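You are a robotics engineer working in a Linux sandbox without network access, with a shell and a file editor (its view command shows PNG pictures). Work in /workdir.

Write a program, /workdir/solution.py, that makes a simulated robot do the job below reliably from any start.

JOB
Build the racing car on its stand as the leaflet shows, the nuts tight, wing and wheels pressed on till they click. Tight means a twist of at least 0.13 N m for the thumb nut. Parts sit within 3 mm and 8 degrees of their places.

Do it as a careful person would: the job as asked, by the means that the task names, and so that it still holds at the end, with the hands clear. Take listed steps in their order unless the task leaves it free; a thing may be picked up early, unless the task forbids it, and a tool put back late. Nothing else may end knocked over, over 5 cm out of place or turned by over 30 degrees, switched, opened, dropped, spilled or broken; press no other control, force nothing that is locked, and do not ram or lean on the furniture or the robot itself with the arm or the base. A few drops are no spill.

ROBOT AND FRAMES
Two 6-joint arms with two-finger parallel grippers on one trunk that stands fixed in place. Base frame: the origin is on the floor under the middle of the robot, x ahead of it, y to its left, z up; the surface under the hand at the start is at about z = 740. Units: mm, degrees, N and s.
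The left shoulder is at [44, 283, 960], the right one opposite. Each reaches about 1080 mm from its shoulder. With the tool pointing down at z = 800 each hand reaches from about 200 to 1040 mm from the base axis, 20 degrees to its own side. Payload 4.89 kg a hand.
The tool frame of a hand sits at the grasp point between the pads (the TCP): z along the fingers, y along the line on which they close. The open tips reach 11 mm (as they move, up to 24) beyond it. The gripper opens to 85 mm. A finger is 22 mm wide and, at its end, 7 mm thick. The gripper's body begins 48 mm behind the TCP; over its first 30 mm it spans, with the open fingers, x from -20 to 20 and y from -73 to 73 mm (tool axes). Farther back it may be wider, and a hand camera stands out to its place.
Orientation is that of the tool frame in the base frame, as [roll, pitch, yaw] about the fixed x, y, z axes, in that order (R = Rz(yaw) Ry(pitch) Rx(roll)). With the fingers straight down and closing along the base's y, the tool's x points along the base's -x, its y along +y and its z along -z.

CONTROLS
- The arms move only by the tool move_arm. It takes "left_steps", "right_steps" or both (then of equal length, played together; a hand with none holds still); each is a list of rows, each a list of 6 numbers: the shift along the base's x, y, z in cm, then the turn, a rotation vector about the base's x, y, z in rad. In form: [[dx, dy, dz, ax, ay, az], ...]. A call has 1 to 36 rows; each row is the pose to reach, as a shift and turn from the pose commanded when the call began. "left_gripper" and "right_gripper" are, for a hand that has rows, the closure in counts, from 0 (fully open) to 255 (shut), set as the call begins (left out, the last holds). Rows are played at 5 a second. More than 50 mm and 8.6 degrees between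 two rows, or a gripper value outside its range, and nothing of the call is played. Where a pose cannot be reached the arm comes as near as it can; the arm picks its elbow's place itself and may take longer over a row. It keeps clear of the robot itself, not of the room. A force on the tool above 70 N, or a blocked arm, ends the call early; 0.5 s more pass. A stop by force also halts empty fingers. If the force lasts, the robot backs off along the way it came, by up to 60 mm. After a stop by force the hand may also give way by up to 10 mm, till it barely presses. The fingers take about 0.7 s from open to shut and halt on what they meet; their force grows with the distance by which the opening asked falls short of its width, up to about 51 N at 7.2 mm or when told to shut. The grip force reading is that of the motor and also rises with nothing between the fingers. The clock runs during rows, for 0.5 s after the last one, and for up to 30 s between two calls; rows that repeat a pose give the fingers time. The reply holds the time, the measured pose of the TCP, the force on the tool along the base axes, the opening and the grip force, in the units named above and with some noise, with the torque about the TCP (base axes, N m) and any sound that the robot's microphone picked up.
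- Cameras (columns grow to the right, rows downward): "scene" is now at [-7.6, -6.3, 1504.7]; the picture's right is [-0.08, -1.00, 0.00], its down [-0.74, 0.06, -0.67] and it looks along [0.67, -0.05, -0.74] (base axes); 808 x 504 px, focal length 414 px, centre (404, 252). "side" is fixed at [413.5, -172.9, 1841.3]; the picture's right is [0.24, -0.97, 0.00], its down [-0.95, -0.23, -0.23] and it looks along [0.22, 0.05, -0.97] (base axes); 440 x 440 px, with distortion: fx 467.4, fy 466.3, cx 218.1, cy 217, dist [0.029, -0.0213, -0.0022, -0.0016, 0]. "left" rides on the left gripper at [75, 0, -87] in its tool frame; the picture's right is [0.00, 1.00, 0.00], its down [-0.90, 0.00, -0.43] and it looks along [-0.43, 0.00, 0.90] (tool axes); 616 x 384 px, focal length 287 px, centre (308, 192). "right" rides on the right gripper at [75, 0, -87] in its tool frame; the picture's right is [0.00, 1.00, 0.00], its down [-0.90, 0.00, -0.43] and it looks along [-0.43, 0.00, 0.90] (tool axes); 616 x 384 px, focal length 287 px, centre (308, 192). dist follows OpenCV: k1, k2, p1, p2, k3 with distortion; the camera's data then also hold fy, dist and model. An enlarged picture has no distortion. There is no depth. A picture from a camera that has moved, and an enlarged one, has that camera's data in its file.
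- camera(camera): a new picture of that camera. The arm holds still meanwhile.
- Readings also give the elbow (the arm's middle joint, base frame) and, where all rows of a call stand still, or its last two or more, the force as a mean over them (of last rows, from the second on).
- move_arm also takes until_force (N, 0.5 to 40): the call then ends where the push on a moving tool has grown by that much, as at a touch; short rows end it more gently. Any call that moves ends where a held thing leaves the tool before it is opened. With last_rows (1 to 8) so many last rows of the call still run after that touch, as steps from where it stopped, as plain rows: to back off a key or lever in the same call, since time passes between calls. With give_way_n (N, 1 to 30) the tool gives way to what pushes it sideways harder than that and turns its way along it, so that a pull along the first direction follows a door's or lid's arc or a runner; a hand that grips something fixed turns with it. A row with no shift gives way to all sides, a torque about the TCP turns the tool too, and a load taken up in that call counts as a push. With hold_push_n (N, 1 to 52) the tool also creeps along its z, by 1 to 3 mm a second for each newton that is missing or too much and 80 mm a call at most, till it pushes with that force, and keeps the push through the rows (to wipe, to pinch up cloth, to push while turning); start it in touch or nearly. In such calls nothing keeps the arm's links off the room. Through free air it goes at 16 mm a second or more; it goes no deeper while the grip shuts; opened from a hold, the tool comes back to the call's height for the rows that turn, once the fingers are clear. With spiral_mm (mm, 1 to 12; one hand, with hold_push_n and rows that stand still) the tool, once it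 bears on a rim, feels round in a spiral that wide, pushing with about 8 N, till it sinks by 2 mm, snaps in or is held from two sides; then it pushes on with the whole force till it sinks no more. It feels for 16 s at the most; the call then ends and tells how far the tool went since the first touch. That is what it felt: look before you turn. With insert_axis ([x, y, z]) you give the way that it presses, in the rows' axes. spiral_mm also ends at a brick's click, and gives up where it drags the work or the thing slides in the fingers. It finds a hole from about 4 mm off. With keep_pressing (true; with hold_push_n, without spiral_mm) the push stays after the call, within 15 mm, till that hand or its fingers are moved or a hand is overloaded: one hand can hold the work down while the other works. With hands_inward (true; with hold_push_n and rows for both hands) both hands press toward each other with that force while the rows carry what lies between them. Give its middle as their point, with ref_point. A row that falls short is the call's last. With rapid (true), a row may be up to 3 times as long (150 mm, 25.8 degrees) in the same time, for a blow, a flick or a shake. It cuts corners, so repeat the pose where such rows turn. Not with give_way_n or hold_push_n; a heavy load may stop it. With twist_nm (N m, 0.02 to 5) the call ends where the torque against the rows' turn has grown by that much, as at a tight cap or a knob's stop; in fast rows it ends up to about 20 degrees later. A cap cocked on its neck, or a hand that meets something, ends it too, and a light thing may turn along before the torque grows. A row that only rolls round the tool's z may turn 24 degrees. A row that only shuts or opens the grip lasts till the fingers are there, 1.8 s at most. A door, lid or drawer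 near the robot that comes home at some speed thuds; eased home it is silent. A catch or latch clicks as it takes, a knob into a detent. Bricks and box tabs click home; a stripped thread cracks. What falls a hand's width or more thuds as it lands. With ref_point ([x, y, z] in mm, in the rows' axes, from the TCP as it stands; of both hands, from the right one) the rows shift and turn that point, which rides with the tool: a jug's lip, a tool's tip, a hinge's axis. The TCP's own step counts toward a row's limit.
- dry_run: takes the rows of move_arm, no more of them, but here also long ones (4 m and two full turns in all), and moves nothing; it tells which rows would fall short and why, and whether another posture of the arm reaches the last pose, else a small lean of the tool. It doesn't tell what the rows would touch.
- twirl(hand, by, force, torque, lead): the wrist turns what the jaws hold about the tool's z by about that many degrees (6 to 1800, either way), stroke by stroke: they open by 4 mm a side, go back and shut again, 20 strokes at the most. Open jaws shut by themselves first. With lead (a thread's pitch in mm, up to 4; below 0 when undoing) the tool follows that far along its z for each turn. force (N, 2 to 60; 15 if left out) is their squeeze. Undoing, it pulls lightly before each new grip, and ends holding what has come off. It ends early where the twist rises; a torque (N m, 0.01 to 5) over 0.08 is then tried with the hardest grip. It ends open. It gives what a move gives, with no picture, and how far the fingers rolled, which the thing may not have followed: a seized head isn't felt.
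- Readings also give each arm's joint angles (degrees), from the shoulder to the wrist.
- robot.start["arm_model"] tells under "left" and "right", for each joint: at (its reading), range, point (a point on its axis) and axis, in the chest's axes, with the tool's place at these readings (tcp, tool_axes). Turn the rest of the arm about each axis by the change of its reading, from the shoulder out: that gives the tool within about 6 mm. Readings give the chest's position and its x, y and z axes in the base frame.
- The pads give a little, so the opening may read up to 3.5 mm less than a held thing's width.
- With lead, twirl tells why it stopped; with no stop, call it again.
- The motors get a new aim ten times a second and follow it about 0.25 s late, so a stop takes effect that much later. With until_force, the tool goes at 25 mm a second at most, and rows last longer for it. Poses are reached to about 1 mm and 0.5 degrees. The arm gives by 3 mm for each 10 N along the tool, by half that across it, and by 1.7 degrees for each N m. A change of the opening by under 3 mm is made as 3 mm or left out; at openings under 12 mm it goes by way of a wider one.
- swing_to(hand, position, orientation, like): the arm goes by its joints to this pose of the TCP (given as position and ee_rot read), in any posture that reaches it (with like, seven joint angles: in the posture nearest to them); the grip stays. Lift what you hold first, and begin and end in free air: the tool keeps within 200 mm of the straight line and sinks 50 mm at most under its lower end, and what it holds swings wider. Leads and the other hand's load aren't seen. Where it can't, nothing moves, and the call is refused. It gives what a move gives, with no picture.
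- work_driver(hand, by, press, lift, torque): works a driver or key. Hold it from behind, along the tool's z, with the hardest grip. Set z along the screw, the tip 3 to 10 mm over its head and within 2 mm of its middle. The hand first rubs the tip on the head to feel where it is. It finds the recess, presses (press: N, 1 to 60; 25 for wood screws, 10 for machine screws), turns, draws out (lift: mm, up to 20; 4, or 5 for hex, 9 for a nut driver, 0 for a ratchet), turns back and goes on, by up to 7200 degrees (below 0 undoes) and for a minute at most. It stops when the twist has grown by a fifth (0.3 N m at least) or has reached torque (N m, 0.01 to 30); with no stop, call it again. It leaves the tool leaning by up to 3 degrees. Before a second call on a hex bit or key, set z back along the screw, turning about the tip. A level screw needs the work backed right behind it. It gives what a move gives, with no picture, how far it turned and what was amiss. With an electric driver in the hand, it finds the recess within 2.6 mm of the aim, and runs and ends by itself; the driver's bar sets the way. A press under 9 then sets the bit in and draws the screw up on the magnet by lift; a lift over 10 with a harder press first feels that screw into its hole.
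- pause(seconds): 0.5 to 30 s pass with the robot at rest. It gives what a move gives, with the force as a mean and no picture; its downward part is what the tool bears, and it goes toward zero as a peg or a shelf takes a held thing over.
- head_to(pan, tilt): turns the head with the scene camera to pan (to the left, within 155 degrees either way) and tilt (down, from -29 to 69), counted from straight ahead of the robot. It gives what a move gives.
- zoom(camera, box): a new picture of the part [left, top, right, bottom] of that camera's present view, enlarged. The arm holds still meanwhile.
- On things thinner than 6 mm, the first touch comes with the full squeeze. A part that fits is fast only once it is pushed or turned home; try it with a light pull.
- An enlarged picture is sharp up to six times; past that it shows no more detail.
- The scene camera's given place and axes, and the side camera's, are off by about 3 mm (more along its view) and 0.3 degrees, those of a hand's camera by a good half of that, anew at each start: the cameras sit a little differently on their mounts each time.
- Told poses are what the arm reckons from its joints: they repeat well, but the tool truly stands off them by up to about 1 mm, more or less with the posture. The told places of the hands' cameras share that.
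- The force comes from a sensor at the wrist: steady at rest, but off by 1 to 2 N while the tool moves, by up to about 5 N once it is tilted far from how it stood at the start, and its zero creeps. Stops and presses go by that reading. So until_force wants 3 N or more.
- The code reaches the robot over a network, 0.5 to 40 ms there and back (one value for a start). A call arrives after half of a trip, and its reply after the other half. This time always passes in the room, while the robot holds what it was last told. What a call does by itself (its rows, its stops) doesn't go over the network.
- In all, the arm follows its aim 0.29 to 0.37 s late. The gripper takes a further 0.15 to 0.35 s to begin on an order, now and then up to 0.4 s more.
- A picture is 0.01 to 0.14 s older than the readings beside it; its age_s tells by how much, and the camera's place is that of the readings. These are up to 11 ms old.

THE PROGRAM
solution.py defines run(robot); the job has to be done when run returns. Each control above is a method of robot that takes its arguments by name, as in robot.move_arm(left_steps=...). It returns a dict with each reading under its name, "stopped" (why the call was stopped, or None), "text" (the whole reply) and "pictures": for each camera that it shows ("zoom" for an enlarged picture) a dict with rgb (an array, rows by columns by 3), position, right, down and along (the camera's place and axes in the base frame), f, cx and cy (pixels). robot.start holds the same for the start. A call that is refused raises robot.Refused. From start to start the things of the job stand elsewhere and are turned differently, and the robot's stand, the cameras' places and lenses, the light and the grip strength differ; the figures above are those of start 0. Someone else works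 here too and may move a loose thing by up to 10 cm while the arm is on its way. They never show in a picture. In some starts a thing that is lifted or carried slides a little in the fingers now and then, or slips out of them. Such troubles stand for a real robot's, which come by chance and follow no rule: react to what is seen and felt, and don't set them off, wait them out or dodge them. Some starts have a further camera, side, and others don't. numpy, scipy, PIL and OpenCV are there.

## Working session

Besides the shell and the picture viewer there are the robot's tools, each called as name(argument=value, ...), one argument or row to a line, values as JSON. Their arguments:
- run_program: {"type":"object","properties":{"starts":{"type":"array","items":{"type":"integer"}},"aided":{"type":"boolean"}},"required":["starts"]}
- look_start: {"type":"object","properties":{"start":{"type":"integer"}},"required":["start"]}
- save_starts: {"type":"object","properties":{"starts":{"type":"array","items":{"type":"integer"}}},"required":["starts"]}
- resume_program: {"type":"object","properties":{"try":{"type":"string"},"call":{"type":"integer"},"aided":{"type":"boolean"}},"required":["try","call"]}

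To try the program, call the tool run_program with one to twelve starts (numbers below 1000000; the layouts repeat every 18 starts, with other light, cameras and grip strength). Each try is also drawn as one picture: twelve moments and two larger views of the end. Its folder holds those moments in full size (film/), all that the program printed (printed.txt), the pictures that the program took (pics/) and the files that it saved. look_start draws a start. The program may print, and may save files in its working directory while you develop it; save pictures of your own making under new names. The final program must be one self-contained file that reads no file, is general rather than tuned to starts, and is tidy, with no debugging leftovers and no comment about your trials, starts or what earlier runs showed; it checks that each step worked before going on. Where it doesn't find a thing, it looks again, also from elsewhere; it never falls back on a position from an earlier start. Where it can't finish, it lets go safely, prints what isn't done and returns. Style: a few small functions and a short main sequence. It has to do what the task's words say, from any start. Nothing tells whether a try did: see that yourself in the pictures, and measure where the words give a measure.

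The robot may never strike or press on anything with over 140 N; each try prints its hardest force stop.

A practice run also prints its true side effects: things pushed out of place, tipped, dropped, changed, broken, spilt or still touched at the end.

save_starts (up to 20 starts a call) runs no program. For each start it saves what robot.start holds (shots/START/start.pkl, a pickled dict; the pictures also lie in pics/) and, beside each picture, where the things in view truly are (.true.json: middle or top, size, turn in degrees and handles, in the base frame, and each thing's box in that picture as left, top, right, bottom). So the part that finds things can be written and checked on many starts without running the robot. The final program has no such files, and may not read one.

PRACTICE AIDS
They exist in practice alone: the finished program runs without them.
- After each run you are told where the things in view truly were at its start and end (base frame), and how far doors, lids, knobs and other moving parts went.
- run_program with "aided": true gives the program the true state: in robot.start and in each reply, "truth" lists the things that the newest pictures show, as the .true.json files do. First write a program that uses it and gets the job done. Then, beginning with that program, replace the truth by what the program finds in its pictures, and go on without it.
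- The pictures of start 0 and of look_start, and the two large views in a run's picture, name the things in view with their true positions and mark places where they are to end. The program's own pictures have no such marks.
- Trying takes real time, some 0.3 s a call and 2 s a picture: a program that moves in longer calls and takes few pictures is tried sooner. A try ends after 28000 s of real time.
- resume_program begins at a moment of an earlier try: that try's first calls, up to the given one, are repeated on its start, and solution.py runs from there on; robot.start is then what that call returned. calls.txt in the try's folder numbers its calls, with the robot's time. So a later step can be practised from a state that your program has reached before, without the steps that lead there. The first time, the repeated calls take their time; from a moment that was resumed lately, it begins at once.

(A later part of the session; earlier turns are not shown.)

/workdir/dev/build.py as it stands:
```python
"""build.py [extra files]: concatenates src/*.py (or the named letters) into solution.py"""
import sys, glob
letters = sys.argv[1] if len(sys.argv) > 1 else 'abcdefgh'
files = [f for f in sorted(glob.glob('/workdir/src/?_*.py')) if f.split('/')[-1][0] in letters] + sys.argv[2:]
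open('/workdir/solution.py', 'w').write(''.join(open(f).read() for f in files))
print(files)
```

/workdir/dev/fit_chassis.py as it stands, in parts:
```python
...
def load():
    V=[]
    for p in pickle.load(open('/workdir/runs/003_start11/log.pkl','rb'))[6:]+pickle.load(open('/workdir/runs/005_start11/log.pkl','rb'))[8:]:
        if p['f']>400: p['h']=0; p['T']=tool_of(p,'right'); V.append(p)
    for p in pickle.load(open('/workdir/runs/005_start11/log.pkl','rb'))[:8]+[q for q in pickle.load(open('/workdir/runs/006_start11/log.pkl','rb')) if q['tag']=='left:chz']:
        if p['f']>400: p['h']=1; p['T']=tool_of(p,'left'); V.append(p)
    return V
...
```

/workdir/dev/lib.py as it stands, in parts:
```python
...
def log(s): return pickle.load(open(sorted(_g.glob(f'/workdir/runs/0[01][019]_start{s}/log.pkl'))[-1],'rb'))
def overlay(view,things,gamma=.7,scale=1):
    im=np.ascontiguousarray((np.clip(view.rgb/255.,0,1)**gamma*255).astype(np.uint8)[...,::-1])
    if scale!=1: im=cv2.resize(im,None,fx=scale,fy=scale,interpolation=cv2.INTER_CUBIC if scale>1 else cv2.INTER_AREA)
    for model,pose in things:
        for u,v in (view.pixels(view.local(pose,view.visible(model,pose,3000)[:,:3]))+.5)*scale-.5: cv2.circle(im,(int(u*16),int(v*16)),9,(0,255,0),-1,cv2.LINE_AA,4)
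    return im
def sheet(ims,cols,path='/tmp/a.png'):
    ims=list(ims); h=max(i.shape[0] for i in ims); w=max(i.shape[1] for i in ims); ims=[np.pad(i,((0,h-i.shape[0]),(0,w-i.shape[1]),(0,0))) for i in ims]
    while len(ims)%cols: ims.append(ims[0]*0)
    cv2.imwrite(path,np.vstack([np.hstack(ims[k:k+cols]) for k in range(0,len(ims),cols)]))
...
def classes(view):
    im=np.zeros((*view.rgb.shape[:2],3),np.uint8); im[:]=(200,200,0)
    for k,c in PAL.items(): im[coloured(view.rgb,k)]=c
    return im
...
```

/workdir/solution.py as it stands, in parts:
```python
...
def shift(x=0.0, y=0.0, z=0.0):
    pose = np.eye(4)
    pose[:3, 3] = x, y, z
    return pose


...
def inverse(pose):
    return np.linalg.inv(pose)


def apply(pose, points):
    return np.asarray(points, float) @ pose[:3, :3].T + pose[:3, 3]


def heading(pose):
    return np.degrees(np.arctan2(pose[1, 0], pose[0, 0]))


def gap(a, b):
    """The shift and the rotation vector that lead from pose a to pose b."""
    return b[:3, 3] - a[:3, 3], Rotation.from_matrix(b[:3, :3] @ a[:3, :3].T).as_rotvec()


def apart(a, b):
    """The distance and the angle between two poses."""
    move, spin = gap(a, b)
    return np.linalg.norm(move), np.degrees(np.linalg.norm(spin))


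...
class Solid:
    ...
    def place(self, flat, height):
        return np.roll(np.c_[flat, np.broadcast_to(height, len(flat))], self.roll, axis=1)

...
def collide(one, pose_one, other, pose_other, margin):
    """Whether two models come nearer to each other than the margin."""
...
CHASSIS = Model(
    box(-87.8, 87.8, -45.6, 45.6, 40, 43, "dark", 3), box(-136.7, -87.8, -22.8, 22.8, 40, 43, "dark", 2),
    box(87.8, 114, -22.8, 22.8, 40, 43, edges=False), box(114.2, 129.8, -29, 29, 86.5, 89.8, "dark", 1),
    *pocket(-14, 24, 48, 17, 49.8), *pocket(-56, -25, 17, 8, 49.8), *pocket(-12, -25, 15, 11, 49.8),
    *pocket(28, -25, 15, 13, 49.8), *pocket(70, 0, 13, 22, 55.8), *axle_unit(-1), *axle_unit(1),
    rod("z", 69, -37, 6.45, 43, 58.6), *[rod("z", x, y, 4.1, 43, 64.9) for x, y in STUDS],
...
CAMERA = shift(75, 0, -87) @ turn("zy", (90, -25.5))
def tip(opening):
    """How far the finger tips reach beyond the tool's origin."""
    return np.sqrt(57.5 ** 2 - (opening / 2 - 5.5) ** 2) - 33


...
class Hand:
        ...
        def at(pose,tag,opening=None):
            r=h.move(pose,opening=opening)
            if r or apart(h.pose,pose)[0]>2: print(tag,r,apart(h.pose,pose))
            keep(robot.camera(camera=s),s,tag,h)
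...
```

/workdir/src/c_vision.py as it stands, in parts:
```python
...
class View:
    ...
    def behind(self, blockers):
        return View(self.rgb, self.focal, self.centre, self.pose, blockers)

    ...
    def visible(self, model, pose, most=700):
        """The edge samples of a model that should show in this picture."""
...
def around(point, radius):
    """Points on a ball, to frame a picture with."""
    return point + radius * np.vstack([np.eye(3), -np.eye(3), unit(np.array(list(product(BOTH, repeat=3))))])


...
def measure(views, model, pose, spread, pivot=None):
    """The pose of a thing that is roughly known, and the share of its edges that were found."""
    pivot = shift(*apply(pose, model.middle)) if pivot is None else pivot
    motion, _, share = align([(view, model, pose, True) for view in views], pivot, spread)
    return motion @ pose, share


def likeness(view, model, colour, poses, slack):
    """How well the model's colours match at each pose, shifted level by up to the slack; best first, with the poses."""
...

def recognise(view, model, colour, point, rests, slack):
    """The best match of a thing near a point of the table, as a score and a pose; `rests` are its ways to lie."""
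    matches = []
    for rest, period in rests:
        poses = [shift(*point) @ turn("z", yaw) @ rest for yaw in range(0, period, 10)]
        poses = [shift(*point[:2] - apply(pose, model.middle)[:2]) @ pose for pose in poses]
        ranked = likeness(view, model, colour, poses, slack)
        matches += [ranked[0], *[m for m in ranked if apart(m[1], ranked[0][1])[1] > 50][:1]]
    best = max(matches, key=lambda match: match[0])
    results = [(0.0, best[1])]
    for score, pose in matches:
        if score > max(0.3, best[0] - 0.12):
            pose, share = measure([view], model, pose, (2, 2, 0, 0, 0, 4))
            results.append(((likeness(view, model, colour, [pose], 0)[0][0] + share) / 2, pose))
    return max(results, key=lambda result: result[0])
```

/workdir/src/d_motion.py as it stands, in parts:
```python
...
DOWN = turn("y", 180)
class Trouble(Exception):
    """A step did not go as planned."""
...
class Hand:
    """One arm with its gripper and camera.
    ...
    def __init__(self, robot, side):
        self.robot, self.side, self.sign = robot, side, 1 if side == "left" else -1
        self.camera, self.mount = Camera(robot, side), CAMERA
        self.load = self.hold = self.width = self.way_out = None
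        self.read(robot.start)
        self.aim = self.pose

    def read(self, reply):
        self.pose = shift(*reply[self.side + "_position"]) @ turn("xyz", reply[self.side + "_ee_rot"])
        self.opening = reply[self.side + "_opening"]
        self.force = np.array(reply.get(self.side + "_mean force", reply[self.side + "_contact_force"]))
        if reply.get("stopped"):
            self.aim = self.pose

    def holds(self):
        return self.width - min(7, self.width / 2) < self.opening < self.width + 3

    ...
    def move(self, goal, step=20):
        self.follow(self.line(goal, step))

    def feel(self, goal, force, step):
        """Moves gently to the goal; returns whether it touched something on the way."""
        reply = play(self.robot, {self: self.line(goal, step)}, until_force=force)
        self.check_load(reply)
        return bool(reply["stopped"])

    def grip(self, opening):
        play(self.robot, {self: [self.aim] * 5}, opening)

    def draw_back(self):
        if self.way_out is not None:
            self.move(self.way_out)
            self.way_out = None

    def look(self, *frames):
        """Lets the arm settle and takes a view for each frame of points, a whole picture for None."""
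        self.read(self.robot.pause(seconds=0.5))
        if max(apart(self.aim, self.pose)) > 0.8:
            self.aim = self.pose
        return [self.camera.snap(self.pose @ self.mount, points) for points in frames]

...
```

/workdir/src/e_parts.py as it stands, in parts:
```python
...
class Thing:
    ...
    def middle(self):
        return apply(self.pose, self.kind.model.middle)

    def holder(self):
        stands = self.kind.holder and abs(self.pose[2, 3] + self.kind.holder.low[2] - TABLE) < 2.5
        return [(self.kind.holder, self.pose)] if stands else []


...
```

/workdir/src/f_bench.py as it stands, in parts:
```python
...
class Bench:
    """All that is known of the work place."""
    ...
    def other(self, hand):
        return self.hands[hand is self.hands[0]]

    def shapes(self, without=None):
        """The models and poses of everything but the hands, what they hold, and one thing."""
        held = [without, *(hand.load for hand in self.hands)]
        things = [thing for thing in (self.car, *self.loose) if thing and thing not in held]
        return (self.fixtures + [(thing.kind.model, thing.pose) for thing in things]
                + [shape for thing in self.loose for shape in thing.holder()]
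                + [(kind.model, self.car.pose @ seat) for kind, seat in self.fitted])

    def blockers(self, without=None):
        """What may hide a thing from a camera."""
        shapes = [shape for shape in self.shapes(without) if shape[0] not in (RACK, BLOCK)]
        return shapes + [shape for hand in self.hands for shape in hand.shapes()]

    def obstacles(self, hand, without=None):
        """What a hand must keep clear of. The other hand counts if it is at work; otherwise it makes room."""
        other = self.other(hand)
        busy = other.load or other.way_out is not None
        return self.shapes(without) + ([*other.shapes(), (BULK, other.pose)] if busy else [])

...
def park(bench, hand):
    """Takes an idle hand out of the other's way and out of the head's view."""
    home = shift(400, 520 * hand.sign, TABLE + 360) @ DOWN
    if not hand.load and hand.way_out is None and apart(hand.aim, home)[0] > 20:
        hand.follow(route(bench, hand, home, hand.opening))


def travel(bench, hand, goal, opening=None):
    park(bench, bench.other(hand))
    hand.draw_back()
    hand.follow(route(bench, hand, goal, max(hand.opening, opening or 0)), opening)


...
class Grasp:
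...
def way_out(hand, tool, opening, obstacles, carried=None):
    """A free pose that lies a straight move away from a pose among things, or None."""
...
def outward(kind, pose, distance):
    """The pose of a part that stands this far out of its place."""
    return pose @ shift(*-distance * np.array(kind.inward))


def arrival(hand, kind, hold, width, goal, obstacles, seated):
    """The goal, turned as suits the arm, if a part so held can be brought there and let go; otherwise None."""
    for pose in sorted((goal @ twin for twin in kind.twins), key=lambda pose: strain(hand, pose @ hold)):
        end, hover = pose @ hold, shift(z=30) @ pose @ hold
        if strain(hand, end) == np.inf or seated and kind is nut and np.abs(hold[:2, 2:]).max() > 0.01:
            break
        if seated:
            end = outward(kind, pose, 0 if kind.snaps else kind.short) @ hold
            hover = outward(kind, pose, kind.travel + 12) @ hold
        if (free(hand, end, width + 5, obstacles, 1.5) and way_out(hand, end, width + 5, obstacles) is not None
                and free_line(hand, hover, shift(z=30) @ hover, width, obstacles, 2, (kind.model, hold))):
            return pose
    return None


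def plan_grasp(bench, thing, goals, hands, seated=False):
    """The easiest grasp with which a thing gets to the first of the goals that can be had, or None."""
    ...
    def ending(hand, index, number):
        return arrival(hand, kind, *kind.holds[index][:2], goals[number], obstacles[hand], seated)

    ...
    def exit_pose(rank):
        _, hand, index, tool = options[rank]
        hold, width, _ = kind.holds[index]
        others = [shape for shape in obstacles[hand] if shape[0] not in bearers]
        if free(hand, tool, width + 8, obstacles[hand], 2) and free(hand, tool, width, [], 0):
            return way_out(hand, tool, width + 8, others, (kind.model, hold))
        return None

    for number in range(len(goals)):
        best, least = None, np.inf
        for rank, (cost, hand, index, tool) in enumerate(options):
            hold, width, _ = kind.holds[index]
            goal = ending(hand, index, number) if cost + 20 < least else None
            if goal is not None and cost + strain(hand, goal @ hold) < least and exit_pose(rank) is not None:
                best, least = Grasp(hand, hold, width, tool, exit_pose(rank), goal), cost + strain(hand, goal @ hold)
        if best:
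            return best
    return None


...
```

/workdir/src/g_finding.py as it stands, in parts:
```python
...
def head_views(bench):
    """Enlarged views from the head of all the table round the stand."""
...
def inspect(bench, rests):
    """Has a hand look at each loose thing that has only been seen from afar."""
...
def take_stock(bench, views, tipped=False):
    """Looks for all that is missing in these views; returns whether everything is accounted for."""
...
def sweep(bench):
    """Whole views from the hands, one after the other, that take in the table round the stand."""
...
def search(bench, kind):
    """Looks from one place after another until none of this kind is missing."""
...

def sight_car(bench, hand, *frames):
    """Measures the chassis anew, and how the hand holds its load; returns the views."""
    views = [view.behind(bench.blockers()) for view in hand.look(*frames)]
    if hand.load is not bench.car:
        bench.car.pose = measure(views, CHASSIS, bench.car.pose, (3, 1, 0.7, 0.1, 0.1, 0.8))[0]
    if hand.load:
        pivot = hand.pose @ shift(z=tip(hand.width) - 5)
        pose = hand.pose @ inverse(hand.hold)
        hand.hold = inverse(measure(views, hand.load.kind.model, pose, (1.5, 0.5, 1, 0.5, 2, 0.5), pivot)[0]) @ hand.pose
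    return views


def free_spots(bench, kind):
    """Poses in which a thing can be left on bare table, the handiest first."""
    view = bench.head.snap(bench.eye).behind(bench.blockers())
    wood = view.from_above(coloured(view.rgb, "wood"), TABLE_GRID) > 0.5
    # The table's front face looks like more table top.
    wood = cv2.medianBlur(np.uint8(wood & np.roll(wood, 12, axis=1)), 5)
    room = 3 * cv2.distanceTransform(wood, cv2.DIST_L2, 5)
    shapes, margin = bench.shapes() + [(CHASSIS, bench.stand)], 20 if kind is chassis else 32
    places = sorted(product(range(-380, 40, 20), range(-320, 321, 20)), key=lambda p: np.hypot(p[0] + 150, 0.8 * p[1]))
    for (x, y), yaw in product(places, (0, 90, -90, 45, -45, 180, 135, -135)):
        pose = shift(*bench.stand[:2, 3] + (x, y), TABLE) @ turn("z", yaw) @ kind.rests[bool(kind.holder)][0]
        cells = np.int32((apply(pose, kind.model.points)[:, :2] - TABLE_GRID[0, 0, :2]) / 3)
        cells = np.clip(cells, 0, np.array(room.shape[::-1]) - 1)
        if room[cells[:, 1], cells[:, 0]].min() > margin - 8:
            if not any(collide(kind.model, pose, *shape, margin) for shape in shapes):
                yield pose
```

```bash
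cd /workdir && python3 - <<'E'
p='src/f_bench.py'; s=open(p).read()
s=s.replace("shift(z=30) @ hover, width, obstacles, 2,","shift(z=30) @ hover, width, obstacles, 1.5,")
s=s.replace('''            goal = ending(hand, index, number) if cost + 20 < least else None
''','''            worth = cost + 20 < least and (seated or exit_pose(rank) is not None)
            goal = ending(hand, index, number) if worth else None
''')
open(p,'w').write(s)
p='src/c_vision.py'; s=open(p).read()
a=s.index('    results = [(0.0, best[1])]')
s=s[:a]+'''    results = [verdict(view, model, colour, pose) for score, pose in matches if score > max(0.3, best[0] - 0.12)]
    return max(results, key=lambda result: result[0], default=(0.0, best[1]))
'''
s=s.replace('''def recognise(''','''def verdict(view, model, colour, pose, spread=(2, 2, 0, 0, 0, 4)):
    """How well a thing shows at a pose that is about right, by its colours and edges, and its exact pose."""
    pose, share = measure([view], model, pose, spread)
    return (likeness(view, model, colour, [pose], 0)[0][0] + share) / 2, pose


def recognise(''')
open(p,'w').write(s)
p='src/d_motion.py'; s=open(p).read()
s=s.replace("self.load = self.hold = self.width = self.way_out = None","self.load = self.hold = self.width = self.way_out = self.idle_force = None")
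open(p,'w').write(s)
E
cat > src/h_steps.py <<'E'


# ---------------------------------------------------------------- taking and putting

def lies_as_known(bench, hand, thing):
    """Takes a last look before a grasp and corrects the thing's pose; False if it has moved or gone."""
    kind = thing.kind
    view, = hand.look(around(thing.middle, kind.model.reach + 15))
    view = view.behind(bench.blockers(thing))
    if len(view.visible(kind.model, thing.pose)) < 0.4 * len(view.behind([]).visible(kind.model, thing.pose)):
        return True
    score, pose = verdict(view, kind.model, kind.colour, thing.pose)
    distance, angle = apart(pose, thing.pose)
    if score < (0.33 if kind is aerial else 0.47) or distance > 3.5 or angle > 6:
        return False
    thing.pose = pose
    return True


def pick(bench, thing, grasp):
    """Takes a thing and draws it clear."""
    hand, planned = grasp.hand, thing.pose
    travel(bench, hand, grasp.way_out, grasp.width + 8)
    thing.sure = lies_as_known(bench, hand, thing)
    if not thing.sure:
        raise Trouble(f"the {thing.kind.name} is no longer where it was")
    motion = thing.pose @ inverse(planned)
    hand.way_out, hand.width = motion @ grasp.way_out, grasp.width
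    hand.move(hand.way_out)
    blocked = hand.feel(motion @ grasp.tool, 6, 4)
    if not blocked:
        hand.grip(0)
    if blocked or not hand.holds():
        thing.sure = False
        hand.grip(grasp.width + 8)
        raise Trouble(f"the fingers missed the {thing.kind.name}")
    bench.fixtures += thing.holder()
    bench.loose = [other for other in bench.loose if other is not thing]
    hand.load, hand.hold = thing, grasp.hold
    hand.draw_back()


def let_go(bench, hand):
    """Opens the fingers a little and draws them back."""
    hand.load.pose = hand.pose @ inverse(hand.hold)
    leave = way_out(hand, hand.aim, hand.width + 5, bench.obstacles(hand))
    hand.load, hand.way_out = None, shift(z=55) @ hand.aim if leave is None else leave
    hand.grip(hand.width + 5)
    hand.draw_back()


def put_down(bench, hand, goal):
    """Stands the hand's load on the table."""
    thing = hand.load
    travel(bench, hand, shift(z=30) @ goal @ hand.hold)
    sight_load(hand, hand.look(None))
    hand.way_out = hand.aim
    hand.move(shift(z=5) @ goal @ hand.hold)
    hand.feel(shift(z=-1.5) @ goal @ hand.hold, 3, 1)
    let_go(bench, hand)
    thing.pose, thing.sure = goal, True
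    if thing is not bench.car:
        bench.loose.append(thing)


def plan_move(bench, thing):
    """A grasp that takes a thing to a free spot on the table, or None."""
    return plan_grasp(bench, thing, list(islice(free_spots(bench, thing.kind), 32)), bench.hands)


def set_aside(bench, thing):
    """Moves a thing to a free spot; returns False if it cannot be got at."""
    for hand in bench.hands:
        park(bench, hand)
    grasp = plan_move(bench, thing)
    if grasp:
        pick(bench, thing, grasp)
        put_down(bench, grasp.hand, grasp.goal)
    return bool(grasp)


def fetch(bench, kind, seat):
    """Takes a part in a grip with which it can go into its seat; returns the hand and the part's turn there."""
    hands = [hand for hand in bench.hands if not hand.load and (kind is not wheel or hand.sign * seat[1, 3] > 0)]
    for _ in range(4):
        inspect(bench, lambda kind: kind.rests)
        if not any(thing.kind is kind for thing in bench.loose):
            search(bench, kind)
        things = sorted((thing for thing in bench.loose if thing.kind is kind),
                        key=lambda thing: thing.middle[1] * hands[0].sign * -1)
        for thing in things:
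            if grasp := plan_grasp(bench, thing, [bench.place(kind, seat)], hands, seated=True):
                pick(bench, thing, grasp)
                return grasp.hand, inverse(bench.place(kind, seat)) @ grasp.goal
        neighbours = sorted(bench.loose, key=lambda other: np.linalg.norm(other.middle - things[0].middle))
        if not any(set_aside(bench, thing) for thing in (*things, *neighbours[1:3]) if not thing.holder() or thing in things):
            break
    raise Trouble(f"the {kind.name} cannot be got at")


def insert(bench, hand, seat):
    """Leads the hand's load into its seat as far as a light push takes it."""
    kind = hand.load.kind

    def tool(distance, aside=(0, 0)):
        across = np.linalg.svd([kind.inward])[2][1:].T @ aside
        return outward(kind, bench.place(kind, seat), distance) @ shift(*across) @ hand.hold

    travel(bench, hand, tool(kind.travel + 12))
    hand.way_out = hand.aim
    ring = [(np.cos(angle), np.sin(angle)) for angle in np.radians([0, 180, 90, 270, 45, 225, 135, 315])]
    for attempt, aside in enumerate([(0, 0), (0, 0), *0.8 * np.array(ring[:4]), *1.4 * np.array(ring)]):
        if attempt % 5 < 2:
            frame = around(apply(hand.aim @ inverse(hand.hold), kind.model.middle), kind.model.reach + 12)
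            sight_car(bench, hand, None, frame)
            hand.idle_force = hand.force
        hand.move(tool(kind.travel + 2.5, aside))
        hand.feel(tool(kind.short - 1 if kind is bumper else -1, aside), 3, 1)
        left = apply(inverse(bench.place(kind, seat)) @ hand.pose @ inverse(hand.hold), (0, 0, 0)) @ -np.array(kind.inward)
        if left < kind.short + 1.5:
            return
        hand.move(tool(kind.travel + 4, aside))
    raise Trouble(f"the {kind.name} does not go in")


# ---------------------------------------------------------------- fastening

def screw_down(bench, hand, seat):
    """Turns the nut that the hand holds on its stud until it is tight."""
    upright = bench.car.pose @ seat @ hand.hold
    for _ in range(8):
        reply = bench.robot.twirl(hand=hand.side, by=720, force=15, torque=0.18, lead=0.7)
        hand.read(reply)
        hand.aim = hand.pose
        if reply["stopped"]:
            break
        hand.move(upright)
    if "twist" not in (reply["stopped"] or ""):
        raise Trouble("the thumb nut does not get tight")
    hand.move(upright)


def squeeze(bench, pushes, clicks):
    """Has both hands push along their ways, equally and ever harder, until so many clicks have been heard."""
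    def push_with(force):
        paths = {}
        for hand, way in pushes.items():
            lacking = force + (hand.force - hand.idle_force) @ way
            give = 0.15 + 0.15 * (way @ hand.aim[:3, 2]) ** 2
            paths[hand] = [shift(*way * np.clip(lacking * give, -6, 2)) @ hand.aim] * 3
        return play(bench.robot, paths)["text"].count("click")

    for force in range(4, 53, 3):
        clicks -= push_with(force)
        if clicks <= 0:
            break
    for force in np.linspace(force, 0, 5)[1:]:
        push_with(force)
    return clicks <= 0


def press_wing(bench, hand, seat):
    """Presses the wing home while the other hand keeps the car from tipping."""
    helper = bench.other(hand)
    on_gearbox = bench.car.pose @ shift(-97, 0, 67.4 + tip(0)) @ DOWN
    travel(bench, helper, shift(z=40) @ on_gearbox, 0)
    helper.way_out = helper.aim
    helper.look()
    helper.idle_force = helper.force
    helper.move(shift(z=0.5) @ on_gearbox)
    clicked = squeeze(bench, {hand: -UP, helper: -UP}, 1)
    helper.draw_back()
    if not clicked:
        raise Trouble("the wing does not click")


def press_wheels(bench, hands, seats):
    """Presses the two wheels of an axle home against each other."""
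    if not squeeze(bench, {hand: -hand.sign * bench.car.pose[:3, 1] for hand in hands}, len(hands)):
        raise Trouble("the wheels do not click")


def check_seat(bench, hand, kind, seat):
    """Looks whether a part sits in its place."""
    pose = bench.car.pose @ seat
    views = sight_car(bench, hand, None, around(apply(pose, kind.model.middle), kind.model.reach + 15))
    score, pose = verdict(views[1].behind(bench.blockers()), kind.model, kind.colour, bench.car.pose @ seat, (1, 1, 2, 2, 2, 2))
    return score, inverse(bench.car.pose @ seat) @ pose


def fit(bench, kind, seats):
    """Does one step of the leaflet."""
    hands, turned = [], []
    for seat in seats:
        hand, twin = fetch(bench, kind, seat)
        insert(bench, hand, seat @ twin)
        hands.append(hand)
        turned.append(seat @ twin)
    if kind is nut:
        screw_down(bench, hand, turned[0])
    elif kind is wing:
        press_wing(bench, hand, turned[0])
    elif kind is wheel:
        press_wheels(bench, hands, turned)
    for hand, seat in zip(hands, turned):
        let_go(bench, hand)
        hand.way_out = hand.aim
    for hand, seat in zip(hands, turned):
        check_seat(bench, hand, kind, seat)
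        bench.fitted.append((kind, seat))
        hand.way_out = None


def recover(bench):
    """After a mishap, brings both hands clear and empty."""
    for hand in bench.hands:
        if hand.load and not hand.holds():
            hand.load = None
        hand.draw_back()
    for hand in bench.hands:
        if hand.load:
            put_down(bench, hand, next(free_spots(bench, hand.load.kind)))


def persist(bench, job, *details):
    """Does a job, and after a mishap tidies up and begins it again."""
    for attempts_left in range(4, -1, -1):
        try:
            return job(bench, *details)
        except Trouble as trouble:
            print(f"{str(trouble).capitalize()}.")
            recover(bench)
            if not attempts_left:
                raise


def crowding(bench):
    """The loose things under the car's place or right beside it."""
    return [thing for thing in bench.loose
            if collide(thing.kind.model, thing.pose, CHASSIS, shift(z=-40) @ bench.stand, 20)]


def clear_stand(bench):
    """Finds all parts, and lifts the chassis off for a while if some lie so far under it that no hand gets at them."""
    complete = take_stock(bench, head_views(bench)) or any(take_stock(bench, views) for views in islice(sweep(bench), 4))
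    for hand in bench.hands:
        park(bench, hand)
    if complete and all(plan_move(bench, thing) for thing in crowding(bench)):
        return
    if not set_aside(bench, bench.car):
        raise Trouble("the chassis cannot be lifted")
    take_stock(bench, head_views(bench))
    while any(set_aside(bench, thing) for thing in crowding(bench)):
        pass
    grasp = plan_grasp(bench, bench.car, [bench.stand], bench.hands, seated=True)
    pick(bench, bench.car, grasp)
    insert(bench, grasp.hand, np.eye(4))
    let_go(bench, grasp.hand)
    sight_car(bench, grasp.hand, None)


def run(robot):
    bench, steps = Bench(robot), list(STEPS)
    try:
        persist(bench, find_car)
        persist(bench, clear_stand)
        while steps:
            persist(bench, fit, *steps[0])
            steps.pop(0)
    except Trouble as trouble:
        print(f"Stopped because {trouble}. Not fitted: {', '.join(kind.name for kind, _ in steps)}.")
    for hand in bench.hands:
        park(bench, hand)
E
python3 - <<'E'
p='/workdir/src/f_bench.py'; s=open(p).read()
s=s.replace('''    def shapes(self, without=None):
        """The models''','''    def place(self, kind, seat):
        return (self.stand if kind is chassis else self.car.pose) @ seat

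    def shapes(self, without=None):
        """The models''')
open(p,'w').write(s)
p='/workdir/src/g_finding.py'; s=open(p).read()
a=s.index('def sight_car'); b=s.index('def free_spots')
s=s[:a]+'''def sight_load(hand, views):
    """Measures how the hand holds its load."""
    views, pivot = [view.behind(hand.shapes()) for view in views], hand.pose @ shift(z=tip(hand.width) - 5)
    pose, share = measure(views, hand.load.kind.model, hand.pose @ inverse(hand.hold), (1.5, 0.5, 1, 0.5, 2, 0.5), pivot)
    hand.hold = inverse(pose) @ hand.pose
    return share


def sight_car(bench, hand, *frames):
    """Measures the chassis anew, and the hand's load; returns the views."""
    views = [view.behind(bench.blockers()) for view in hand.look(*frames)]
    if hand.load is not bench.car:
        bench.car.pose = measure(views, CHASSIS, bench.car.pose, (3, 1, 0.7, 0.1, 0.1, 0.8))[0]
    if hand.load:
        sight_load(hand, views)
    return views


'''+s[b:]
open(p,'w').write(s)
E
cat > dev/wrap.py <<'E'


# ================================================================ practice-only logging
import pickle as _pk, time as _tm, traceback as _tb, os as _os, sys as _sys
np.set_printoptions(suppress=True, linewidth=200, precision=2)
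_TN = {'finned controller': controller, 'small receiver': receiver, 'steering servo': servo, 'car motor': motor, 'car battery': battery, 'battery strap': strap,
       'thumb nut': nut, 'aerial tube': aerial, 'rear wing': wing, 'front bumper': bumper, 'racing wheel': wheel, 'car chassis': chassis}
class _Spy:
    def __init__(s, robot, replay=()):
        s.r, s.log, s.replay, s.t, s.truth, s.Refused = robot, [], list(replay), 0, None, robot.Refused
        s.start = s.replay.pop(0)[2] if s.replay else robot.start
        s.log.append(('start', {}, s._pack(s.start)))
        if replay: s.start = s._unpack(s.start)
    def _pack(s, r):
        r = dict(r); r['pictures'] = {k: dict(p, rgb=p['rgb'] if isinstance(p['rgb'], bytes) else cv2.imencode('.png', p['rgb'], [16, 1])[1].tobytes()) for k, p in (r.get('pictures') or {}).items()}
        return r
    def _unpack(s, r):
        return dict(r, pictures={k: dict(p, rgb=cv2.imdecode(np.frombuffer(p['rgb'], np.uint8), 1)) for k, p in r['pictures'].items()})
    def __getattr__(s, name):
        def call(**a):
            if s.replay:
                n, a0, r = s.replay.pop(0)
                if n != name: raise SystemExit(f'replay diverged at call {len(s.log)}: {n} vs {name}')
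                s.log.append((n, a0, r)); r = s._unpack(r)
            else:
                r = getattr(s.r, name)(**a); s.log.append((name, a, s._pack(r if name in ('camera', 'zoom') else dict(r, pictures={}))))
            s.t = r.get('t', s.t)
            if name in ('camera', 'zoom'): s.truth = r.get('truth')
            odd = [l for l in r['text'].split('\n') if l and not l.startswith(('left', 'right', 'chest', 'head', 't:'))] if name not in ('camera', 'zoom') else []
            odd = [l[:110] for l in odd if 'changed by as much' not in l]
            if odd: _p('   !', name, odd)
            return r
        return call
_S = None
def _p(*a): print(f'[{len(_S.log) - 1} {_S.t:.0f}s]', *a, flush=True)
def _six(T): return np.r_[T[:3, 3], np.degrees(Rotation.from_matrix(T[:3, :3]).as_rotvec())]
def _xyh(T): return np.r_[T[:3, 3], heading(T)].round(1)
def _true(kind, point):
    c = [t for t in _S.truth or [] if _TN.get(t['name']) is kind]
    if not c: return ''
    t = min(c, key=lambda t: np.linalg.norm(t['centre'] - point)); return f"true-est {(t['centre'] - point).round(1)} yaw {t.get('yaw')} tilt {t.get('tilt')}"
def _hook(name, after=None, before=None):
    f = globals()[name]
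    def g(*a, **k):
        t0 = _tm.process_time(); b = before(*a, **k) if before else None
        r = f(*a, **k)
        if after: after(r, b, _tm.process_time() - t0, *a, **k)
        return r
    globals()[name] = g
_last = {}
def _keep(n): return lambda r, *a, **k: _last.__setitem__(n, r)
_hook('verdict', _keep('verdict')); _hook('recognise', _keep('recognise')); _hook('measure', _keep('measure'))
_lean = lambda T: round(np.degrees(np.arccos(min(1, -T[2, 2]))))
_hook('find_car', lambda r, b, t, bench: _p('car', _xyh(bench.stand), 'leaflet y', (inverse(bench.stand) @ bench.fixtures[1][1])[1, 3].round(), [_six(inverse(CAMERA) @ h.mount) for h in bench.hands]))
_hook('spot', lambda r, b, t, bench, views, kind, rests: _p('spot', kind.name, [_xyh(x.pose).round().tolist() for x in bench.loose[b:]], f'{t:.1f}s'), lambda bench, *a: len(bench.loose))
_hook('confirm', lambda r, b, t, bench, hand, thing, rests: _p('confirm', thing.kind.name, hand.side, r, f"{_last['recognise'][0]:.2f}", _xyh(thing.pose), 'moved', np.round(apart(b, thing.pose), 1), _true(thing.kind, thing.middle)), lambda bench, hand, thing, rests: thing.pose)
_hook('lies_as_known', lambda r, b, t, bench, hand, thing: _p('last look', thing.kind.name, r, f"{_last['verdict'][0]:.2f}", np.round(apart(b, _last['verdict'][1]), 1), _true(thing.kind, thing.middle)), lambda bench, hand, thing: thing.pose)
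_hook('plan_grasp', lambda r, b, t, bench, thing, goals, hands, seated=False: _p('plan', thing.kind.name, 'seat' if seated else 'aside', r and (r.hand.side, _lean(r.tool), _lean(r.goal @ r.hold), apply(r.hold, (0, 0, tip(r.width))).round(1), _xyh(r.goal).round()), f'{t:.1f}s'))
_hook('pick', lambda r, b, t, bench, thing, grasp: _p('picked', thing.kind.name, grasp.hand.opening))
_hook('sight_load', lambda r, b, t, hand, views: _p('  hold', f'{r:.2f}', _six(inverse(shift(z=tip(hand.width) - 5)) @ inverse(hand.hold) @ b @ shift(z=tip(hand.width) - 5))), lambda hand, views: hand.hold)
_hook('sight_car', lambda r, b, t, bench, hand, *f: _p('  car', hand.side, _six(inverse(bench.stand) @ bench.car.pose)))
_hook('check_seat', lambda r, b, t, bench, hand, kind, seat: _p('SEAT', kind.name, *((f'{r[0]:.2f}', _six(r[1])) if isinstance(r, tuple) else (r, f"{_last['verdict'][0]:.2f}", _six(inverse(bench.car.pose @ seat) @ _last['verdict'][1]))), _true(kind, apply(bench.car.pose @ seat, kind.model.middle))))
_feel = Hand.feel
def _feel2(h, goal, force, step):
    r = _feel(h, goal, force, step)
    if r or step < 2: _p('  feel', r, 'goal-pose', gap(h.pose, goal)[0], 'F', h.force)
    return r
Hand.feel = _feel2
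_play = play
def play(robot, paths, *a, **k):
    r = _play(robot, paths, *a, **k)
    if len(paths) > 1: _p('  sq', *[f'{h.side[0]} {h.pose[:3, 3]} F{h.force - h.idle_force}' for h in paths])
    return r
_hook('recover', None, lambda bench: _p('RECOVER', _tb.format_exc().split('\n')[-8:-1:2]))
_run = run
REPLAY = None
def run(robot):
    global _S
    _S = _Spy(robot, _pk.load(open(REPLAY[0], 'rb'))[:REPLAY[1] + 1] if REPLAY else ())
    t0 = _tm.time()
    try: _run(_S)
    except BaseException: _tb.print_exc(file=_sys.stdout)
    finally:
        _p('END real', round(_tm.time() - t0), 'cpu', round(_tm.process_time()))
        if not getattr(robot, 'offline', False): _pk.dump(_S.log, open('log.pkl', 'wb'))
E
cat > dev/replay.py <<'E'
"""replay.py RUN [NCALLS]: runs the present sources on the recorded replies; import and use go(run, n) for the state"""
from lib import *
import lib, glob
exec(compile(open('/workdir/dev/wrap.py').read(),'wrap.py','exec'),vars(lib))
class Off:
    offline=True; Refused=KeyError
    def __getattr__(s,n): raise SystemExit('end of the record')
_B=lib.Bench.__init__
def _init(s,r): _B(s,r); lib.BENCH=s
lib.Bench.__init__=_init
def go(run,n=10**6):
    lib.REPLAY=(glob.glob(f'/workdir/runs/{run}*/log.pkl')[0],n); lib.run(Off()); return lib.BENCH
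if __name__=='__main__': go(sys.argv[1],int(sys.argv[2]) if sys.argv[2:] else 10**6)
E
python3 dev/build.py abcdefgh dev/wrap.py && python3 -c "import solution" && wc -l solution.py
```

```text
['/workdir/src/a_geometry.py', '/workdir/src/b_models.py', '/workdir/src/c_vision.py', '/workdir/src/d_motion.py', '/workdir/src/e_parts.py', '/workdir/src/f_bench.py', '/workdir/src/g_finding.py', '/workdir/src/h_steps.py', 'dev/wrap.py']
1505 solution.py
```

run_program(
  starts=[3],
  aided=true,
)

```text
start 3: the program ran to its end; ended at 324 s after 205 calls; force stops 0; side effects: none; picture: runs/012_start3/film.png
truly, at the start (base frame, mm): car battery middle [406.0, 239.0, 751.0], turned -55.0 degrees; finned controller middle [432.0, -115.0, 751.0], turned 6.0 degrees; small receiver middle [406.0, -175.0, 749.0], turned -49.0 degrees; steering servo middle [513.0, -191.0, 757.0], turned 45.0 degrees; car motor middle [835.0, -271.0, 753.0], turned 161.0 degrees; battery strap middle [570.0, 78.0, 747.0], turned 80.0 degrees; front bumper middle [676.0, -146.0, 748.0], turned -119.0 degrees; aerial tube middle [563.0, -297.0, 808.0], turned -114.0 degrees; racing wheel middle [518.0, 214.0, 776.0], turned 2.0 degrees; racing wheel middle [521.0, 146.0, 776.0], turned -178.0 degrees; racing wheel middle [602.0, 217.0, 776.0], turned 2.0 degrees; racing wheel middle [605.0, 149.0, 776.0], turned -178.0 degrees; thumb nut middle [462.0, 60.0, 746.0], turned 9.0 degrees; thumb nut middle [585.0, -196.0, 746.0], turned 23.0 degrees; rear wing middle [715.0, -273.0, 750.0], turned -61.0 degrees; wheel board middle [561.0, 181.0, 746.0], turned -88.0 degrees
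truly, at the end (base frame, mm): car battery middle [406.0, 239.0, 751.0], turned -55.0 degrees; finned controller middle [432.0, -115.0, 751.0], turned 6.0 degrees; small receiver middle [406.0, -175.0, 749.0], turned -49.0 degrees; steering servo middle [513.0, -191.0, 757.0], turned 45.0 degrees; car motor middle [835.0, -271.0, 753.0], turned 161.0 degrees; battery strap middle [570.0, 78.0, 747.0], turned 80.0 degrees; front bumper middle [676.0, -146.0, 748.0], turned -119.0 degrees; aerial tube middle [563.0, -297.0, 808.0], turned -114.0 degrees; racing wheel middle [518.0, 214.0, 776.0], turned 2.0 degrees; racing wheel middle [521.0, 146.0, 776.0], turned -178.0 degrees; racing wheel middle [602.0, 217.0, 776.0], turned 2.0 degrees; racing wheel middle [605.0, 149.0, 776.0], turned -178.0 degrees; thumb nut middle [462.0, 60.0, 746.0], turned 9.0 degrees; thumb nut middle [585.0, -196.0, 746.0], turned 23.0 degrees; rear wing middle [715.0, -273.0, 750.0], turned -61.0 degrees; brown mailer right front ear middle [448.0, 599.0, 741.0], turned to -0.0 degrees (shut 90.0, open 0.0)
truly, parts that move: brown mailer right front ear turns from 90 (shut) to 0 (open) degrees: -0 at the start, -0 to -0 on the way, -0 at the end
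s
[120 181s] spot motor [] 0.1s
[124 188s] spot motor [] 0.0s
[126 192s] plan chassis aside ('right', 0, 0, array([-12. ,  -3.5,  44.5]), array([378.,  40., 700., -90.])) 0.0s
[129 197s] last look chassis False 0.40 [0.3 0.1] true-est [-0.5 -0.1  0.3] yaw -90.0 tilt 0
The chassis is no longer where it was.
[129 197s] RECOVER ['    pick(bench, thing, grasp)', '  File "solution.py", line 1466, in g', '  File "solution.py", line 1173, in pick', '<run_path>.Trouble: the chassis is no longer where it was']
[134 201s] spot motor [] 0.7s
[137 206s] spot motor [] 0.2s
[141 214s] spot motor [] 0.0s
[145 222s] spot motor [] 0.1s
[149 229s] spot motor [] 0.0s
[151 233s] plan chassis aside ('right', 0, 0, array([-12. ,  -3.5,  44.5]), array([378.,  40., 700., -90.])) 0.0s
[154 238s] last look chassis False 0.40 [0.3 0.1] true-est [-0.5 -0.1  0.3] yaw -90.0 tilt 0
The chassis is no longer where it was.
[154 238s] RECOVER ['    pick(bench, thing, grasp)', '  File "solution.py", line 1466, in g', '  File "solution.py", line 1173, in pick', '<run_path>.Trouble: the chassis is no longer where it was']
[159 242s] spot motor [] 0.6s
[162 247s] spot motor [] 0.2s
[166 255s] spot motor [] 0.0s
[170 262s] spot motor [] 0.1s
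[174 270s] spot motor [] 0.0s
[176 273s] plan chassis aside ('right', 0, 0, array([-12. ,  -3.5,  44.5]), array([378.,  40., 700., -90.])) 0.0s
[179 279s] last look chassis False 0.39 [0.4 0.1] true-est [-0.5 -0.1  0.3] yaw -90.0 tilt 0
The chassis is no longer where it was.
[179 279s] RECOVER ['    pick(bench, thing, grasp)', '  File "solution.py", line 1466, in g', '  File "solution.py", line 1173, in pick', '<run_path>.Trouble: the chassis is no longer where it was']
[184 282s] spot motor [] 0.7s
[187 288s] spot motor [] 0.2s
[191 296s] spot motor [] 0.0s
[195 304s] spot motor [] 0.1s
[199 311s] spot motor [] 0.0s
[201 314s] plan chassis aside ('right', 0, 0, array([-12. ,  -3.5,  44.5]), array([378.,  40., 700., -90.])) 0.0s
[204 320s] last look chassis False 0.40 [0.5 0. ] true-est [-0.5 -0.1  0.3] yaw -90.0 tilt 0
The chassis is no longer where it was.
[204 320s] RECOVER ['    pick(bench, thing, grasp)', '  File "solution.py", line 1466, in g', '  File "solution.py", line 1173, in pick', '<run_path>.Trouble: the chassis is no longer where it was']
Stopped because the chassis is no longer where it was. Not fitted: controller, receiver, servo, motor, battery, strap, thumb nut, thumb nut, aerial, wing, bumper, wheel, wheel.
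[205 324s] END real 205 cpu 36
```

```bash
cd /workdir && head -42 runs/012_start3/printed.txt | cut -c1-220; wc -l src/*; python3 - <<'E'
p='dev/wrap.py'; s=open(p).read()
s=s.replace("def _p(*a): print(f'[{len(_S.log) - 1} {_S.t:.0f}s]', *a, flush=True)","_out = None\ndef _p(*a): print(f'[{len(_S.log) - 1} {_S.t:.0f}s]', *a, flush=True, file=_out)")
s=s.replace("    global _S\n","    global _S, _out\n    if not getattr(robot, 'offline', False): _out = open('log.txt', 'w')\n")
s=s.replace("except BaseException: _tb.print_exc(file=_sys.stdout)","except BaseException: _p(_tb.format_exc()); print(_tb.format_exc()[-400:])")
s=s.replace("_p('RECOVER', _tb.format_exc().split('\\n')[-8:-1:2])","_p('RECOVER', _sys.exc_info()[1], [f.name for f in _tb.extract_tb(_sys.exc_info()[2]) if f.name != 'g'][1:])")
open(p,'w').write(s)
E
```

```text
[32 43s] car [617.9 -39.9 740.7  -0. ] leaflet y 102.0 [array([ 1.63,  0.36, -1.59, -0.04, -0.  ,  0.02]), array([ 0.1 ,  0.13,  0.11,  0.03, -0.06, -0.03])]
[37 47s] spot wheel [[608.0, 148.0, 776.0, 3.0], [523.0, 145.0, 776.0, 3.0], [606.0, 217.0, 776.0, -176.0], [521.0, 214.0, 776.0, -177.0]] 6.1s
[37 47s] spot battery [[417.0, 245.0, 740.0, 35.0]] 1.4s
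[37 47s] spot strap [[573.0, 77.0, 740.0, 170.0]] 0.4s
[37 47s] spot wing [[711.0, -275.0, 740.0, 29.0]] 4.3s
[37 47s] spot servo [[513.0, -189.0, 740.0, 135.0]] 0.7s
[37 47s] spot motor [[838.0, -271.0, 740.0, 71.0]] 0.7s
[37 47s] spot controller [[434.0, -115.0, 740.0, 95.0]] 0.7s
[37 47s] spot aerial [[564.0, -296.0, 748.0, 10.0]] 0.2s
[37 47s] spot receiver [[408.0, -175.0, 740.0, 41.0]] 1.7s
[37 47s] spot thumb nut [[587.0, -196.0, 740.0, 10.0], [464.0, 60.0, 740.0, -0.0]] 0.3s
[37 47s] spot bumper [[679.0, -146.0, 740.0, 151.0]] 2.1s
[40 70s] confirm aerial right True 0.46 [ 564.2 -297.   748.    10.4] moved [0.7 0.6] true-est [-1.2 -0.   0. ] yaw -114.0 tilt 0
[43 72s] confirm wing right True 0.74 [ 710.5 -276.2  740.    29.2] moved [1.2 0.1] true-est [-0.8  0.2 -0.1] yaw -61.0 tilt 0
[46 76s] confirm motor right False 0.39 [ 838.1 -270.7  740.    70.6] moved [0. 0.] true-est [-3.1 -0.3 -0. ] yaw 161.0 tilt 0
[49 79s] confirm thumb nut right True 0.66 [ 586.1 -195.4  740.     1.3] moved [1.  8.7] true-est [-1.1 -0.6 -0.4] yaw 23.0 tilt 0
[52 82s] confirm servo right True 0.64 [ 512.5 -188.9  740.   134.7] moved [1.  0.4] true-est [-1.6 -0.   0.4] yaw 45.0 tilt 0
[55 84s] confirm receiver right True 0.70 [ 407.8 -174.4  740.    40.9] moved [0.9 0.1] true-est [-1.8 -0.6 -0.2] yaw -49.0 tilt 0
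[58 88s] confirm bumper right True 0.82 [ 677.4 -145.9  740.   150.7] moved [1.5 0.2] true-est [-1.4 -0.1 -0.2] yaw -119.0 tilt 0
[61 91s] confirm controller right True 0.71 [ 433.3 -114.8  740.    95.9] moved [1.  0.4] true-est [-1.3 -0.2 -0.4] yaw 6.0 tilt 0
[65 99s] confirm thumb nut left True 0.74 [462.8  60.7 740.    0.7] moved [1.6 0.8] true-est [-0.8 -0.7 -0.4] yaw 9.0 tilt 0
[68 102s] confirm strap left True 0.65 [571.6  78.4 740.  170.2] moved [2.  0.1] true-est [-1.6 -0.4 -0.3] yaw 80.0 tilt 0
[71 104s] confirm wheel left True 0.74 [ 522.3  146.4  776.  -178. ] moved [  1.4 179.4] true-est [-1.3 -0.4 -0. ] yaw -178.0 tilt 90
[74 107s] confirm wheel left True 0.74 [ 606.   149.2  776.  -178. ] moved [  1.9 179.3] true-est [-1.  -0.2 -0. ] yaw -178.0 tilt 90
[77 110s] confirm wheel left True 0.73 [519.7 214.6 776.    2. ] moved [  1.7 179. ] true-est [-1.7 -0.6 -0. ] yaw 2.0 tilt 90
[80 113s] confirm wheel left True 0.73 [ 603.5  217.1  776.  -177.9] moved [2.2 1.3] true-est [-1.5 -0.1 -0. ] yaw 2.0 tilt 90
[83 116s] confirm battery left True 0.75 [406.8 239.3 740.   34.6] moved [12.   0.1] true-est [-0.8 -0.3  0. ] yaw -55.0 tilt 0
[83 116s] spot motor [] 0.7s
[87 124s] spot motor [] 0.2s
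[91 132s] spot motor [] 0.0s
[95 140s] spot motor [] 0.1s
[99 147s] spot motor [] 0.0s
[101 151s] plan chassis aside ('right', 0, 0, array([-12. ,  -3.5,  44.5]), array([378.,  40., 700., -90.])) 0.3s
[104 156s] last look chassis False 0.41 [0.5 0. ] true-est [-0.5 -0.1  0.3] yaw -90.0 tilt 0
The chassis is no longer where it was.
[104 156s] RECOVER ['    pick(bench, thing, grasp)', '  File "solution.py", line 1466, in g', '  File "solution.py", line 1173, in pick', '<run_path>.Trouble: the chassis is no longer where it was']
[109 160s] spot motor [] 0.7s
[112 165s] spot motor [] 0.2s
[116 173s] spot motor [] 0.0s
[120 181s] spot motor [] 0.1s
[124 188s] spot motor [] 0.0s
[126 192s] plan chassis aside ('right', 0, 0, array([-12. ,  -3.5,  44.5]), array([378.,  40., 700., -90.])) 0.0s
  169 src/a_geometry.py
  105 src/b_models.py
  268 src/c_vision.py
  142 src/d_motion.py
   93 src/e_parts.py
  205 src/f_bench.py
  165 src/g_finding.py
  273 src/h_steps.py
 1420 total
```

```bash
cd /workdir/dev && cat >> replay.py <<'E'
VERD=[]
_v=lib.verdict
def _vv(view,model,colour,pose,*a):
    r=_v(view,model,colour,pose,*a); VERD.append((len(lib._S.log)-1,view,model,colour,r[1],r[0])); return r
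lib.verdict=_vv
def tile(v,model,pose,text='',size=300,cl=True):
    p=v.cut(apply(pose,model.middle),model.reach+12,(model.reach+12)*2/size); p.blockers=v.blockers
    a=overlay(p,[(model,pose)]); cv2.putText(a,text,(2,12),0,.45,(0,255,255),1); c=classes(p); c[p.hidden]=c[p.hidden]//2+60
    a=cv2.resize(a,(size,size)); c=cv2.resize(c,(size,size))
    return np.hstack([a,c]) if cl else a
def best_at(n): return max((x for x in VERD if x[0]==n),key=lambda x:x[-1])
def quiet(): lib._out=open('/dev/null','w')
E
cat > t3.py <<'E'
from replay import *
quiet(); go('012',105)
ims=[]
for n in (40,46,80,104):
    _,v,M,col,P,sc=best_at(n); ims.append(tile(v,M,P,f'{n} {sc:.2f} lk {likeness(v,M,col,[P],0)[0][0]:.2f}',380))
sheet(ims,2)
E
OMP_NUM_THREADS=1 python3 t3.py
```

```text
Traceback (most recent call last):
  File "/workdir/dev/t3.py", line 2, in <module>
    quiet(); go('012',105)
             ~~^^^^^^^^^^^
  File "/workdir/dev/replay.py", line 12, in go
    lib.REPLAY=(glob.glob(f'/workdir/runs/{run}*/log.pkl')[0],n); lib.run(Off()); return lib.BENCH
                ~~~~~~~~~~~~~~~~~~~~~~~~~~~~~~~~~~~~~~~~~~^^^
IndexError: list index out of range
```

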